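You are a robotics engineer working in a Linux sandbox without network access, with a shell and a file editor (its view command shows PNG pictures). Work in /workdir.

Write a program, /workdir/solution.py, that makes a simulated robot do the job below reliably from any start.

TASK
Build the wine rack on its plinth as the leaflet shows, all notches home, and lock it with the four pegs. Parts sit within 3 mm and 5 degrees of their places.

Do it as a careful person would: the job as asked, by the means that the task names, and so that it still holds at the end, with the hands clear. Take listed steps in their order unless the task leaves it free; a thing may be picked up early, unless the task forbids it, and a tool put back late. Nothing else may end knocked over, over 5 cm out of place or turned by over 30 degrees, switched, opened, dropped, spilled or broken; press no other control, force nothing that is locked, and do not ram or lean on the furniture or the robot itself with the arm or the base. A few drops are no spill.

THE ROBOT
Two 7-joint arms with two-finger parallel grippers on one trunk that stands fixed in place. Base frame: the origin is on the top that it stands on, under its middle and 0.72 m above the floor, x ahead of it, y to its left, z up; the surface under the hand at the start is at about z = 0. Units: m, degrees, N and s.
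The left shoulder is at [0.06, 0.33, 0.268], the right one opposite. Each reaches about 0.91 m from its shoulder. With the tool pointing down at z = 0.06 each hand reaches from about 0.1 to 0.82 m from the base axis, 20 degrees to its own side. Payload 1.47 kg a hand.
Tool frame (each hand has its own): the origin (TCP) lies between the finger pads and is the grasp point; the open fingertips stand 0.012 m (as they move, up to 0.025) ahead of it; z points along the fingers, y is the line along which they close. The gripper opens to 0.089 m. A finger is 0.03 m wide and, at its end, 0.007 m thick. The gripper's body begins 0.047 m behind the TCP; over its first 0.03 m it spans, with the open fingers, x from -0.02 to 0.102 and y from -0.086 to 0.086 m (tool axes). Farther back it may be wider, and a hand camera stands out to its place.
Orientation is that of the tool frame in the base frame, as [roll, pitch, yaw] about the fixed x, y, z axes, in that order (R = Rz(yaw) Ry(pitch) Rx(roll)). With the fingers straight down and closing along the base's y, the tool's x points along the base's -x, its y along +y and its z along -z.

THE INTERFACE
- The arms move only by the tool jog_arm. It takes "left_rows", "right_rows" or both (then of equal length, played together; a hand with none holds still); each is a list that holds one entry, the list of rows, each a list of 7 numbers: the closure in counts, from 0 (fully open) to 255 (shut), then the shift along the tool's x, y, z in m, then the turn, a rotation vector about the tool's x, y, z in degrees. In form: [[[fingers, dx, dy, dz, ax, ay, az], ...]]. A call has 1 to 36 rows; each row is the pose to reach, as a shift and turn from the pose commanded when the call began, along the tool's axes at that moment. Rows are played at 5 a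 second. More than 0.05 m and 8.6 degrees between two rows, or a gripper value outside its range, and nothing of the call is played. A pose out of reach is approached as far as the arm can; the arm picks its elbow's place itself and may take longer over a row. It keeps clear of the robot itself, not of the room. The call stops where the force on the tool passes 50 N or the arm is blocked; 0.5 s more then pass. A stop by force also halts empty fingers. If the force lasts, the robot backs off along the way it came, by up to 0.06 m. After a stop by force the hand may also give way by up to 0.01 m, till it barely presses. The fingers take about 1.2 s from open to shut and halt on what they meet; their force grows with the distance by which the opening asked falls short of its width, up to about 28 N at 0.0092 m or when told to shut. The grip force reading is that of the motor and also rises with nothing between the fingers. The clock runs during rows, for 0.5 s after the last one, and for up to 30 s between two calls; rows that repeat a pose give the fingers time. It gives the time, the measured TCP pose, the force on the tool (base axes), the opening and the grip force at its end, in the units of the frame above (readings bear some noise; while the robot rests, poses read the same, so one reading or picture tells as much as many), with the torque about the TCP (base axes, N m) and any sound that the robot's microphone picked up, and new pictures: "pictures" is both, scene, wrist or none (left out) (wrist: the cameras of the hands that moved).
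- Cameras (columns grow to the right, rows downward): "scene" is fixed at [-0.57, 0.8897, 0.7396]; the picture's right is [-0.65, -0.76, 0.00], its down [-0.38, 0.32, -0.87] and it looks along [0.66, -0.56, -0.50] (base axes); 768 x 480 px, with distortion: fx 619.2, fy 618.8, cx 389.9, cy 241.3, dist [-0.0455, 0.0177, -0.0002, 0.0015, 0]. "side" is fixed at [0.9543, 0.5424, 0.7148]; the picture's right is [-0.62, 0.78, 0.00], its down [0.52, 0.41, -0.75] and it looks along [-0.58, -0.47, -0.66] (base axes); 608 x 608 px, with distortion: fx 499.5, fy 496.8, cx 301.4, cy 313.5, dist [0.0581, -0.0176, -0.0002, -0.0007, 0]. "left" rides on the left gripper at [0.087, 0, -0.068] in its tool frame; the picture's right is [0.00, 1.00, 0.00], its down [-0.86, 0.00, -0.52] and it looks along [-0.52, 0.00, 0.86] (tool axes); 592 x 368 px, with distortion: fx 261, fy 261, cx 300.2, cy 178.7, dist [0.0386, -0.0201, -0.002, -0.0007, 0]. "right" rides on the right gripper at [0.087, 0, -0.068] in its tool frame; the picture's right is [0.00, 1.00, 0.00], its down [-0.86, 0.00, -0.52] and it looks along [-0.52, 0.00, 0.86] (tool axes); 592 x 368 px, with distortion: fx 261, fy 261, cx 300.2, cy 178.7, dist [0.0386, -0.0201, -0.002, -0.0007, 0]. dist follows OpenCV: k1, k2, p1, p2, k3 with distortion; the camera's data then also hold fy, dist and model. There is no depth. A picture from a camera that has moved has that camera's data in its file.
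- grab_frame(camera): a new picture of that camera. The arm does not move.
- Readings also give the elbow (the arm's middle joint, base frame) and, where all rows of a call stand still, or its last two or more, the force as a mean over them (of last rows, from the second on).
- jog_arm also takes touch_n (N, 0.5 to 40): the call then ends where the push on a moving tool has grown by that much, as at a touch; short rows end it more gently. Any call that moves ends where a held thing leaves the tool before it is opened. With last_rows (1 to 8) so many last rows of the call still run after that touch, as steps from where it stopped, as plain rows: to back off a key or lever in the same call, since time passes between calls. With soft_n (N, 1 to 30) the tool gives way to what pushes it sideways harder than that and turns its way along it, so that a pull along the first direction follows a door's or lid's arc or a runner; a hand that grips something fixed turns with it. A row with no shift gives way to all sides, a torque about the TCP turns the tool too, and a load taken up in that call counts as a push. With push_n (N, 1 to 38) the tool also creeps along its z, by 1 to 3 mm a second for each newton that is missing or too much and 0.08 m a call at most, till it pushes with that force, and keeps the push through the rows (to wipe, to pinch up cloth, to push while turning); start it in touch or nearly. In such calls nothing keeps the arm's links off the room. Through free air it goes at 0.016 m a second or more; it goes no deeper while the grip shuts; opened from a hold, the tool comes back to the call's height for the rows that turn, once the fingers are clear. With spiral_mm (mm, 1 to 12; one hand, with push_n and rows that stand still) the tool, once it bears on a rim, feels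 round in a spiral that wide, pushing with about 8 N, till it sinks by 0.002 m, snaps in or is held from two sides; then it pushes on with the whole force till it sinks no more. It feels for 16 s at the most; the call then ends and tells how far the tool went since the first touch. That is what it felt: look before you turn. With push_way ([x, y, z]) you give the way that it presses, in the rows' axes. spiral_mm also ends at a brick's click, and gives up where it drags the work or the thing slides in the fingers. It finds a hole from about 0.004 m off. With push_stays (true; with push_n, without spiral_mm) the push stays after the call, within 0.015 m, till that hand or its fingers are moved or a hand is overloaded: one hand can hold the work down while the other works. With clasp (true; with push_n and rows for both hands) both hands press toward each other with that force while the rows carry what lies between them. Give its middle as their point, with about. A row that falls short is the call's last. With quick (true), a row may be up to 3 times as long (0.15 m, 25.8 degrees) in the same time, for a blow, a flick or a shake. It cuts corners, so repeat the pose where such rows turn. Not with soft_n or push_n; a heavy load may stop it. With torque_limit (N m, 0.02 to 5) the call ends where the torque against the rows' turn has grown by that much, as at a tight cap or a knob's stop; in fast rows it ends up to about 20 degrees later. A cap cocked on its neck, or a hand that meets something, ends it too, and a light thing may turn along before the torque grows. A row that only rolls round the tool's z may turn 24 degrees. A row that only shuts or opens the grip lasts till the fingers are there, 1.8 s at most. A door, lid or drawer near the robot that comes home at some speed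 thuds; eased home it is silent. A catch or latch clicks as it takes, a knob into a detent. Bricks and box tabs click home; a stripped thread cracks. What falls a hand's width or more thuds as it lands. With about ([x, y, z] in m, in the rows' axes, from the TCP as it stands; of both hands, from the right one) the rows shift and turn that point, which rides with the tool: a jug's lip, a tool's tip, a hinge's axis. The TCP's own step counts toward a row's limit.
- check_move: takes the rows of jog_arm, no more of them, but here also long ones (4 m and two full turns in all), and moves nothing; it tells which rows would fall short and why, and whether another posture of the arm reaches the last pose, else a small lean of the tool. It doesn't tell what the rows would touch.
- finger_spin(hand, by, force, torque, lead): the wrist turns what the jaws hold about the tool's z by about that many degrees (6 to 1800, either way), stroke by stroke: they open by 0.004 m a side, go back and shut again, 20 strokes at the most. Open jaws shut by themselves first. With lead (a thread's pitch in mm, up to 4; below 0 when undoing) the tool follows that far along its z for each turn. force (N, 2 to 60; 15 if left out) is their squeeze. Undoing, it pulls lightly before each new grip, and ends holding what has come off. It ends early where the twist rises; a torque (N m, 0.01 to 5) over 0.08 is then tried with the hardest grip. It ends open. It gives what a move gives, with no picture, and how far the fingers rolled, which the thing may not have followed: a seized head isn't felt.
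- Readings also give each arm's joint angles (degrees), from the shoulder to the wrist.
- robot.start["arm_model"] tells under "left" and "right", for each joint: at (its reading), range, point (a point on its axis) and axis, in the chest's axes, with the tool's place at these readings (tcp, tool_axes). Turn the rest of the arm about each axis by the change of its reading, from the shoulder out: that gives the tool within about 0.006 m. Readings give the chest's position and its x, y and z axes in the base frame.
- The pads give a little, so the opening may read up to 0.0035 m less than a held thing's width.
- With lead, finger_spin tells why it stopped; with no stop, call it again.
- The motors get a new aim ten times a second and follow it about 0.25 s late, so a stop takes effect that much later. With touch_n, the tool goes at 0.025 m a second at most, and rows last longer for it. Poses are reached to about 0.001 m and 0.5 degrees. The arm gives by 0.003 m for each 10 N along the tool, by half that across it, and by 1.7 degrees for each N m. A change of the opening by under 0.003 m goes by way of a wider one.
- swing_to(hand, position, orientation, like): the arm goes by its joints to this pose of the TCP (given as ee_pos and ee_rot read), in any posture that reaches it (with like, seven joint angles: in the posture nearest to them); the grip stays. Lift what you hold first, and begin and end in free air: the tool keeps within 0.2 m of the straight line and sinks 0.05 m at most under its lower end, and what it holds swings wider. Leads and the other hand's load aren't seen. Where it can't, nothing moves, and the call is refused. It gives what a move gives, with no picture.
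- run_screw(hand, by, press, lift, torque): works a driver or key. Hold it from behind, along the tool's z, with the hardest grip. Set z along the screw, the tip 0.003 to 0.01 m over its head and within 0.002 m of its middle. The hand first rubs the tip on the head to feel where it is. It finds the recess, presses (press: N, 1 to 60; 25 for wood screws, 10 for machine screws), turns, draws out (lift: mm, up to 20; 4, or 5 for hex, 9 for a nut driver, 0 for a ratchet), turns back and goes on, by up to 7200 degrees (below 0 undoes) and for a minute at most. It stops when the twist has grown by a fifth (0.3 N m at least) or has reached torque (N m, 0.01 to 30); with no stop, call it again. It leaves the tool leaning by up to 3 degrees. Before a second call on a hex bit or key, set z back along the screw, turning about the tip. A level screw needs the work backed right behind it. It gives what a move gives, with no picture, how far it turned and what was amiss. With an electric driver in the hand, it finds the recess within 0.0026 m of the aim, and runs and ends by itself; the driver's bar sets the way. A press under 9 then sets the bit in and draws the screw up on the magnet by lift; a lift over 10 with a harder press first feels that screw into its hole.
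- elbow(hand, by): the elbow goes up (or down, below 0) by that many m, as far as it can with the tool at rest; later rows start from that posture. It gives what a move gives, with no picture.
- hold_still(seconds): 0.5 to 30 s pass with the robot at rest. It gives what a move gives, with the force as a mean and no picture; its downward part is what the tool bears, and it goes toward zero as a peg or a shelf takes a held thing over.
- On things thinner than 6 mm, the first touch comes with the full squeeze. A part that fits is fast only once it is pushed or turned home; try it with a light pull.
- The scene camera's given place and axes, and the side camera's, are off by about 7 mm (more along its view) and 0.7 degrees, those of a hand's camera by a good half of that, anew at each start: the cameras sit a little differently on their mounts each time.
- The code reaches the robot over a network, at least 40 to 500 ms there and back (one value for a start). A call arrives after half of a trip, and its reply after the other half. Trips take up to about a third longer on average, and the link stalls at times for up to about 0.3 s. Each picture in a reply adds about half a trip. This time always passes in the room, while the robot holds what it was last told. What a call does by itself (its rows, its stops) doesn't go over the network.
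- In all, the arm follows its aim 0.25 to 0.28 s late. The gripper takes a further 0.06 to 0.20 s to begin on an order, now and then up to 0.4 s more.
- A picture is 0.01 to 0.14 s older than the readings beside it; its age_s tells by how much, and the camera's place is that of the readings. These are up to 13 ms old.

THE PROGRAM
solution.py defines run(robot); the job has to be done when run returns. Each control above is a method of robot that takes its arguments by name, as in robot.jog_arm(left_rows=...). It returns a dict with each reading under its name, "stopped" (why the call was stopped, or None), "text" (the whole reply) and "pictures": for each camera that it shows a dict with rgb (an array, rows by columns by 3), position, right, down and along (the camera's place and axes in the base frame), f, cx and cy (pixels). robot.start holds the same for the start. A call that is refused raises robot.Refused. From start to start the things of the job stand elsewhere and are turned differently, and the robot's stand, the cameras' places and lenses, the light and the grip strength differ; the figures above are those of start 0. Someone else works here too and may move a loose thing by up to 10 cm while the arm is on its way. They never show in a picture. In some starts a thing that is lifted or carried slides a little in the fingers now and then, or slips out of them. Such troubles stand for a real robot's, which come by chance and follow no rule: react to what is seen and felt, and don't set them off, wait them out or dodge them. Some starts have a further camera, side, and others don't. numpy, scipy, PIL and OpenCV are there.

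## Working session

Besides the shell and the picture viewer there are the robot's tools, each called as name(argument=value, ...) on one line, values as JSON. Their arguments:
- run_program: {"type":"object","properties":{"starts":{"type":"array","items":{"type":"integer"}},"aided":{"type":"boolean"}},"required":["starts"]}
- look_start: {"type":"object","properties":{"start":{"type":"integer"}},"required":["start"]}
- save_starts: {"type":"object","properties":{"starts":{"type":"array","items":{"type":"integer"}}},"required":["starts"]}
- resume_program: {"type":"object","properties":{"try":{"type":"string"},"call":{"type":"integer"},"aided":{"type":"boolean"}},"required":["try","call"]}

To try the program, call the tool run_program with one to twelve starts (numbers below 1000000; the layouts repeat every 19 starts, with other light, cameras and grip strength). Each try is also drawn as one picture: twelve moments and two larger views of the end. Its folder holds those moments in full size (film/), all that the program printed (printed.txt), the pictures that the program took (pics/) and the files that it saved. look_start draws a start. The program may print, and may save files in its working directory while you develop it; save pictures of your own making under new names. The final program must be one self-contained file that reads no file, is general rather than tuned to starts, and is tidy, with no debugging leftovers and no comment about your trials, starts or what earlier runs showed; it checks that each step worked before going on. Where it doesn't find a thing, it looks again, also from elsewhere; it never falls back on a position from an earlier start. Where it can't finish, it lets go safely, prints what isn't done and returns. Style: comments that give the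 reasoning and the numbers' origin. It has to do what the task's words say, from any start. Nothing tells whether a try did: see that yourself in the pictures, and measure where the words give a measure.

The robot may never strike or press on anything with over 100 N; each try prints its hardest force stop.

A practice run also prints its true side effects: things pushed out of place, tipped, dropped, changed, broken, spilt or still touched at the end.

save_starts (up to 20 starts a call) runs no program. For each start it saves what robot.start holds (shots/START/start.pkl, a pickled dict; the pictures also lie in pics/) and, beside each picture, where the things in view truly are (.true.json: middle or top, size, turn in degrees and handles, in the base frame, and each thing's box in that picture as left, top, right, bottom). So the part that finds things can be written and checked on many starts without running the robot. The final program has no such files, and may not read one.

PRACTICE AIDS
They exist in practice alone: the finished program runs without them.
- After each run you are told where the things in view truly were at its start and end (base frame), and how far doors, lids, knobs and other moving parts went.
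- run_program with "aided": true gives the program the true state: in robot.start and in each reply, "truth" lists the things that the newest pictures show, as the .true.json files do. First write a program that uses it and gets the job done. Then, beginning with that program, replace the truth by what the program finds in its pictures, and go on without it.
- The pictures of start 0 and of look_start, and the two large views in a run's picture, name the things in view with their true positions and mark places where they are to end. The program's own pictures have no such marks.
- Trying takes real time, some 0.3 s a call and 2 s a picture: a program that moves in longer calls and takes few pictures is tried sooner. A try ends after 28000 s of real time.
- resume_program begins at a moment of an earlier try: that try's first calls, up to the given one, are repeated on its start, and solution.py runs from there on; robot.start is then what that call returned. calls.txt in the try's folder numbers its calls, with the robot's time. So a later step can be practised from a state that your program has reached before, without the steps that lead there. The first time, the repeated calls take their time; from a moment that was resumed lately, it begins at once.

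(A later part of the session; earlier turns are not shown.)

```bash
cd /workdir; ls src; wc -l src/*
```

```text
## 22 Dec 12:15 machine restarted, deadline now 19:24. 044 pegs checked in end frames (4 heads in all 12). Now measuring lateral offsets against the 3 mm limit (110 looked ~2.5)
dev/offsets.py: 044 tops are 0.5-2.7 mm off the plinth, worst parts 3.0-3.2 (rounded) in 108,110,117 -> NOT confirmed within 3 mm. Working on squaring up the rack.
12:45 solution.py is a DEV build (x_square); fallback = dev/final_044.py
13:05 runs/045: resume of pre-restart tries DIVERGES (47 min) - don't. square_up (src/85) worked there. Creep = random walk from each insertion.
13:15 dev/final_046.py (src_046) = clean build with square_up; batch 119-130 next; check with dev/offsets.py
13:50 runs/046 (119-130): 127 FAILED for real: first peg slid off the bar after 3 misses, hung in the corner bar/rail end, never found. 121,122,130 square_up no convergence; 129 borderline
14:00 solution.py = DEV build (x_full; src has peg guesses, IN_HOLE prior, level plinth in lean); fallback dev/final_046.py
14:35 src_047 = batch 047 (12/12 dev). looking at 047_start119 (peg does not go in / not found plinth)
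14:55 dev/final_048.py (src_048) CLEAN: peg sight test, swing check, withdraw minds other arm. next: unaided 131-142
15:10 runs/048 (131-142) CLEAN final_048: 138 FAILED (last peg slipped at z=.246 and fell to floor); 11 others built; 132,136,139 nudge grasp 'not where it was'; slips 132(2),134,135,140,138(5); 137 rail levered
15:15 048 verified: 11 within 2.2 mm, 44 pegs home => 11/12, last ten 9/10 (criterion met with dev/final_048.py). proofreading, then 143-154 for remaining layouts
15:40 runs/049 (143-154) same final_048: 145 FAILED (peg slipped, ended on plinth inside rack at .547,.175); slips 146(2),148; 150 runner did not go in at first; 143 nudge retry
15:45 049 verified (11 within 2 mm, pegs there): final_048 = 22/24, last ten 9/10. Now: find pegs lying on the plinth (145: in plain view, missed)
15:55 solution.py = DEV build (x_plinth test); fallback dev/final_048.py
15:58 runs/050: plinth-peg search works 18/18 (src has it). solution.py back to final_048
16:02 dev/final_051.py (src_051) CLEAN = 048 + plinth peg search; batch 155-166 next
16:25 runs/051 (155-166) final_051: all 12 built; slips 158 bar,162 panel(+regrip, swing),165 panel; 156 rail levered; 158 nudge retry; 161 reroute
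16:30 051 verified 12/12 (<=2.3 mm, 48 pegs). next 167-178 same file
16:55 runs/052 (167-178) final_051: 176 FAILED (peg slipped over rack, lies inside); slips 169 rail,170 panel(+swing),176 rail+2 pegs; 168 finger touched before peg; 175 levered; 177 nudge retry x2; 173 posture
10_math.py
20_kin.py
30_shapes.py
40_motion.py
50_sight.py
55_find.py
60_watch.py
65_search.py
70_plan.py
80_work.py
85_build.py
90_run.py
   106 src/10_math.py
    92 src/20_kin.py
   240 src/30_shapes.py
   428 src/40_motion.py
   342 src/50_sight.py
   236 src/55_find.py
   277 src/60_watch.py
   198 src/65_search.py
   407 src/70_plan.py
   305 src/80_work.py
   252 src/85_build.py
    12 src/90_run.py
  2895 total
```

```bash
cd /workdir && for d in runs/051_start* runs/052_start*; do echo "== $d"; cat $d/printed.txt | cut -c1-170; done
```

```text
== runs/051_start155
The rack is built and pegged.
== runs/051_start156
Setback: the rail at (0.204, 0.283, 0.029) is caught on something
The rack is built and pegged.
== runs/051_start157
The rack is built and pegged.
== runs/051_start158
Setback: the top bar at (0.526, 0.242, 0.474) slipped out of the left hand
Setback: the top bar at (0.684, 0.148, 0.278) is not where it was
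The rack is built and pegged.
== runs/051_start159
The rack is built and pegged.
== runs/051_start160
The rack is built and pegged.
== runs/051_start161
Setback: no free way for the right arm
The rack is built and pegged.
== runs/051_start162
Setback: the side panel at (0.525, -0.512, 0.318) slipped out of the right hand
Setback: the fingers did not shut on the side panel at (0.638, -0.616, 0.006)
Setback: the side panel has swung in the fingers
The rack is built and pegged.
== runs/051_start163
The rack is built and pegged.
== runs/051_start164
The rack is built and pegged.
== runs/051_start165
Setback: the side panel at (0.468, -0.191, 0.100) slipped out of the left hand
The rack is built and pegged.
== runs/051_start166
The rack is built and pegged.
== runs/052_start167
The rack is built and pegged.
== runs/052_start168
Setback: the fingers did not get to the peg at (0.697, 0.278, 0.006): stopped in row 7 (left hand): the force on the tool changed by as much as was asked; the commanded p
The rack is built and pegged.
== runs/052_start169
Setback: the rail at (0.384, 0.072, 0.267) slipped out of the right hand
The rack is built and pegged.
== runs/052_start170
Setback: the side panel at (0.565, -0.056, 0.222) slipped out of the right hand
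Setback: the side panel has swung in the fingers
The rack is built and pegged.
== runs/052_start171
The rack is built and pegged.
== runs/052_start172
The rack is built and pegged.
== runs/052_start173
Setback: the right arm did not get to its posture: None
The rack is built and pegged.
== runs/052_start174
The rack is built and pegged.
== runs/052_start175
Setback: the rail at (0.204, 0.284, 0.029) is caught on something
The rack is built and pegged.
== runs/052_start176
Setback: the rail at (0.391, 0.540, 0.089) slipped out of the left hand
Setback: the side panel at (0.470, -0.185, 0.059) is not where it was
Setback: the peg at (0.133, 0.059, 0.340) slipped out of the left hand
Setback: the peg at (0.311, 0.006, 0.409) slipped out of the left hand
Setback: not found: peg
Setback: no way to bring a peg to its place
Setback: no way to bring a peg to its place
Stopped: not found: peg
Not built in: 1 x peg
== runs/052_start177
Setback: the top bar at (0.685, 0.149, 0.278) is not where it was
Setback: the top bar at (0.685, 0.149, 0.278) is not where it was
The rack is built and pegged.
== runs/052_start178
The rack is built and pegged.
```

```bash
cd /workdir && ls dev/off5*.py; (cd dev && timeout 120 python3 off52.py 2>&1 | tail -30; timeout 120 python3 off51.py 2>&1 | tail -30); ls runs/052_start176 runs/052_start176/film; ls runs | grep 052
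```

```text
dev/off51.py
dev/off52.py
167 (-1.0,-0.5) (-1.0,-1.0) (-1.0,-1.0) (-1.0,-1.0) (-1.0,-1.0) (-0.5,-0.0) (+0.0,+0.0) top 0.0 worst part 1.8
168 (-1.0,-0.5) (-1.0,-1.0) (-1.0,-1.0) (-1.0,-1.0) (-1.0,-0.5) (-1.0,-1.0) (-1.0,-1.0) top 1.4 worst part 1.8
169 (-0.2,+0.5) (+0.0,+0.0) (+0.0,+0.0) (+0.0,+0.0) (-0.5,-0.2) (-0.2,+0.5) (-0.2,+0.5) top 0.5 worst part 1.4
170 (+0.0,+0.0) (-0.1,-0.5) (-0.1,-0.5) (-0.1,-0.5) (+0.0,+0.0) (+0.0,+0.0) (+0.5,-0.1) top 0.5 worst part 1.0
171 (-0.0,-0.5) (+0.0,+0.0) (-0.0,-0.5) (-0.5,+0.0) (+0.0,+0.0) (-0.5,+0.0) (-1.0,+0.5) top 1.1 worst part 1.1
172 (-0.4,-0.6) (-0.7,-1.2) (-0.1,-1.6) (-0.7,-1.2) (-0.2,-1.1) (-0.2,-1.1) (-0.4,-0.6) top 0.7 worst part 1.6
173 (+0.4,+0.9) (+0.0,+0.0) (-0.2,+0.7) (-0.0,+1.1) (-0.0,+1.1) (-0.0,+1.1) (-0.0,+1.1) top 1.1 worst part 1.3
174 (+0.1,+0.5) (+0.1,+0.5) (+0.3,+1.0) (+0.1,+0.5) (+0.1,+0.5) (+0.1,+0.5) (-0.1,-0.5) top 0.5 worst part 1.4
175 (-1.1,-0.0) (-1.6,-0.3) (-1.3,-0.7) (-1.6,-0.3) (-1.8,+0.2) (-1.6,-0.3) (-0.9,+0.6) top 1.1 worst part 2.2
177 (+0.5,-0.0) (+0.5,+0.5) (+0.6,+1.0) (+1.1,+0.9) (+0.5,+0.5) (+1.0,+0.4) (+1.0,+0.4) top 1.1 worst part 1.7
178 (+0.0,+0.5) (-0.5,+0.0) (-1.0,+0.0) (-1.0,+0.0) (-1.0,+0.5) (-1.5,+0.1) (-1.5,+0.6) top 1.6 worst part 2.0
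155 (-0.3,+0.6) (-0.3,+0.6) (-0.2,+1.1) (+0.1,+0.5) (-0.3,+0.6) (+0.1,+0.5) (-0.5,+0.1) top 0.5 worst part 1.6
156 (-0.2,+0.4) (-0.7,+0.2) (-0.2,+0.4) (-0.7,+0.2) (-0.7,+0.2) (-0.4,-0.2) (-0.2,-0.7) top 0.7 worst part 1.0
157 (+0.0,-1.0) (+0.5,-1.0) (+0.0,-1.5) (+0.5,-2.0) (+0.0,-1.0) (+0.5,-1.0) (+0.0,-1.0) top 1.0 worst part 2.1
158 (+0.5,+0.5) (+0.5,+0.5) (+0.6,+1.0) (+0.6,+1.0) (+0.5,-0.0) (+0.5,-0.0) (+0.5,-0.0) top 0.5 worst part 1.6
159 (+1.0,-0.0) (+1.0,-0.0) (+1.0,-0.5) (+0.5,-1.0) (+1.0,-0.5) (+0.5,-1.0) (+0.5,-0.5) top 0.7 worst part 1.6
160 (-0.0,-1.0) (-0.5,-1.0) (-1.0,-1.0) (-0.5,-1.0) (-1.0,-1.0) (-0.5,-1.0) (-0.0,-1.0) top 1.0 worst part 2.3
161 (+0.5,-0.5) (+0.5,+0.0) (+0.5,+0.0) (-0.0,+0.5) (-0.0,+0.5) (-0.0,+0.5) (+0.5,+0.0) top 0.5 worst part 1.1
162 (-0.5,-0.0) (-0.5,-0.0) (-0.5,-0.0) (-0.5,-0.0) (-1.0,-0.6) (-1.0,-0.1) (-1.5,+0.4) top 1.6 worst part 2.0
163 (-0.1,-0.5) (+0.4,-0.5) (+0.0,+0.0) (+0.0,+0.0) (+0.0,+0.0) (+0.1,+0.5) (-0.4,+0.5) top 0.7 worst part 1.0
164 (+0.0,+0.0) (+0.5,+0.0) (+0.5,-0.5) (+0.5,+0.0) (+1.0,-0.5) (+0.5,+0.0) (+0.5,-0.5) top 0.7 worst part 1.5
165 (+0.0,+0.5) (+0.0,+0.0) (+0.0,+0.0) (+0.5,-0.0) (+1.0,+0.5) (+0.5,+1.0) (+0.5,+1.0) top 1.1 worst part 1.8
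166 (-0.7,-0.2) (-1.1,-0.0) (-1.6,+0.2) (-1.8,-0.3) (-1.6,+0.2) (-1.8,-0.3) (-1.8,-0.3) top 1.8 worst part 2.3
runs/052_start176:
calls.txt
film
film.png
pics
printed.txt
solution.py

runs/052_start176/film:
00_0s.png
01_46s.png
02_97s.png
03_158s.png
04_248s.png
05_383s.png
06_527s.png
07_689s.png
08_850s.png
09_1054s.png
10_1298s.png
11_1564s.png
052_start167
052_start168
052_start169
052_start170
052_start171
052_start172
052_start173
052_start174
052_start175
052_start176
052_start177
052_start178
```

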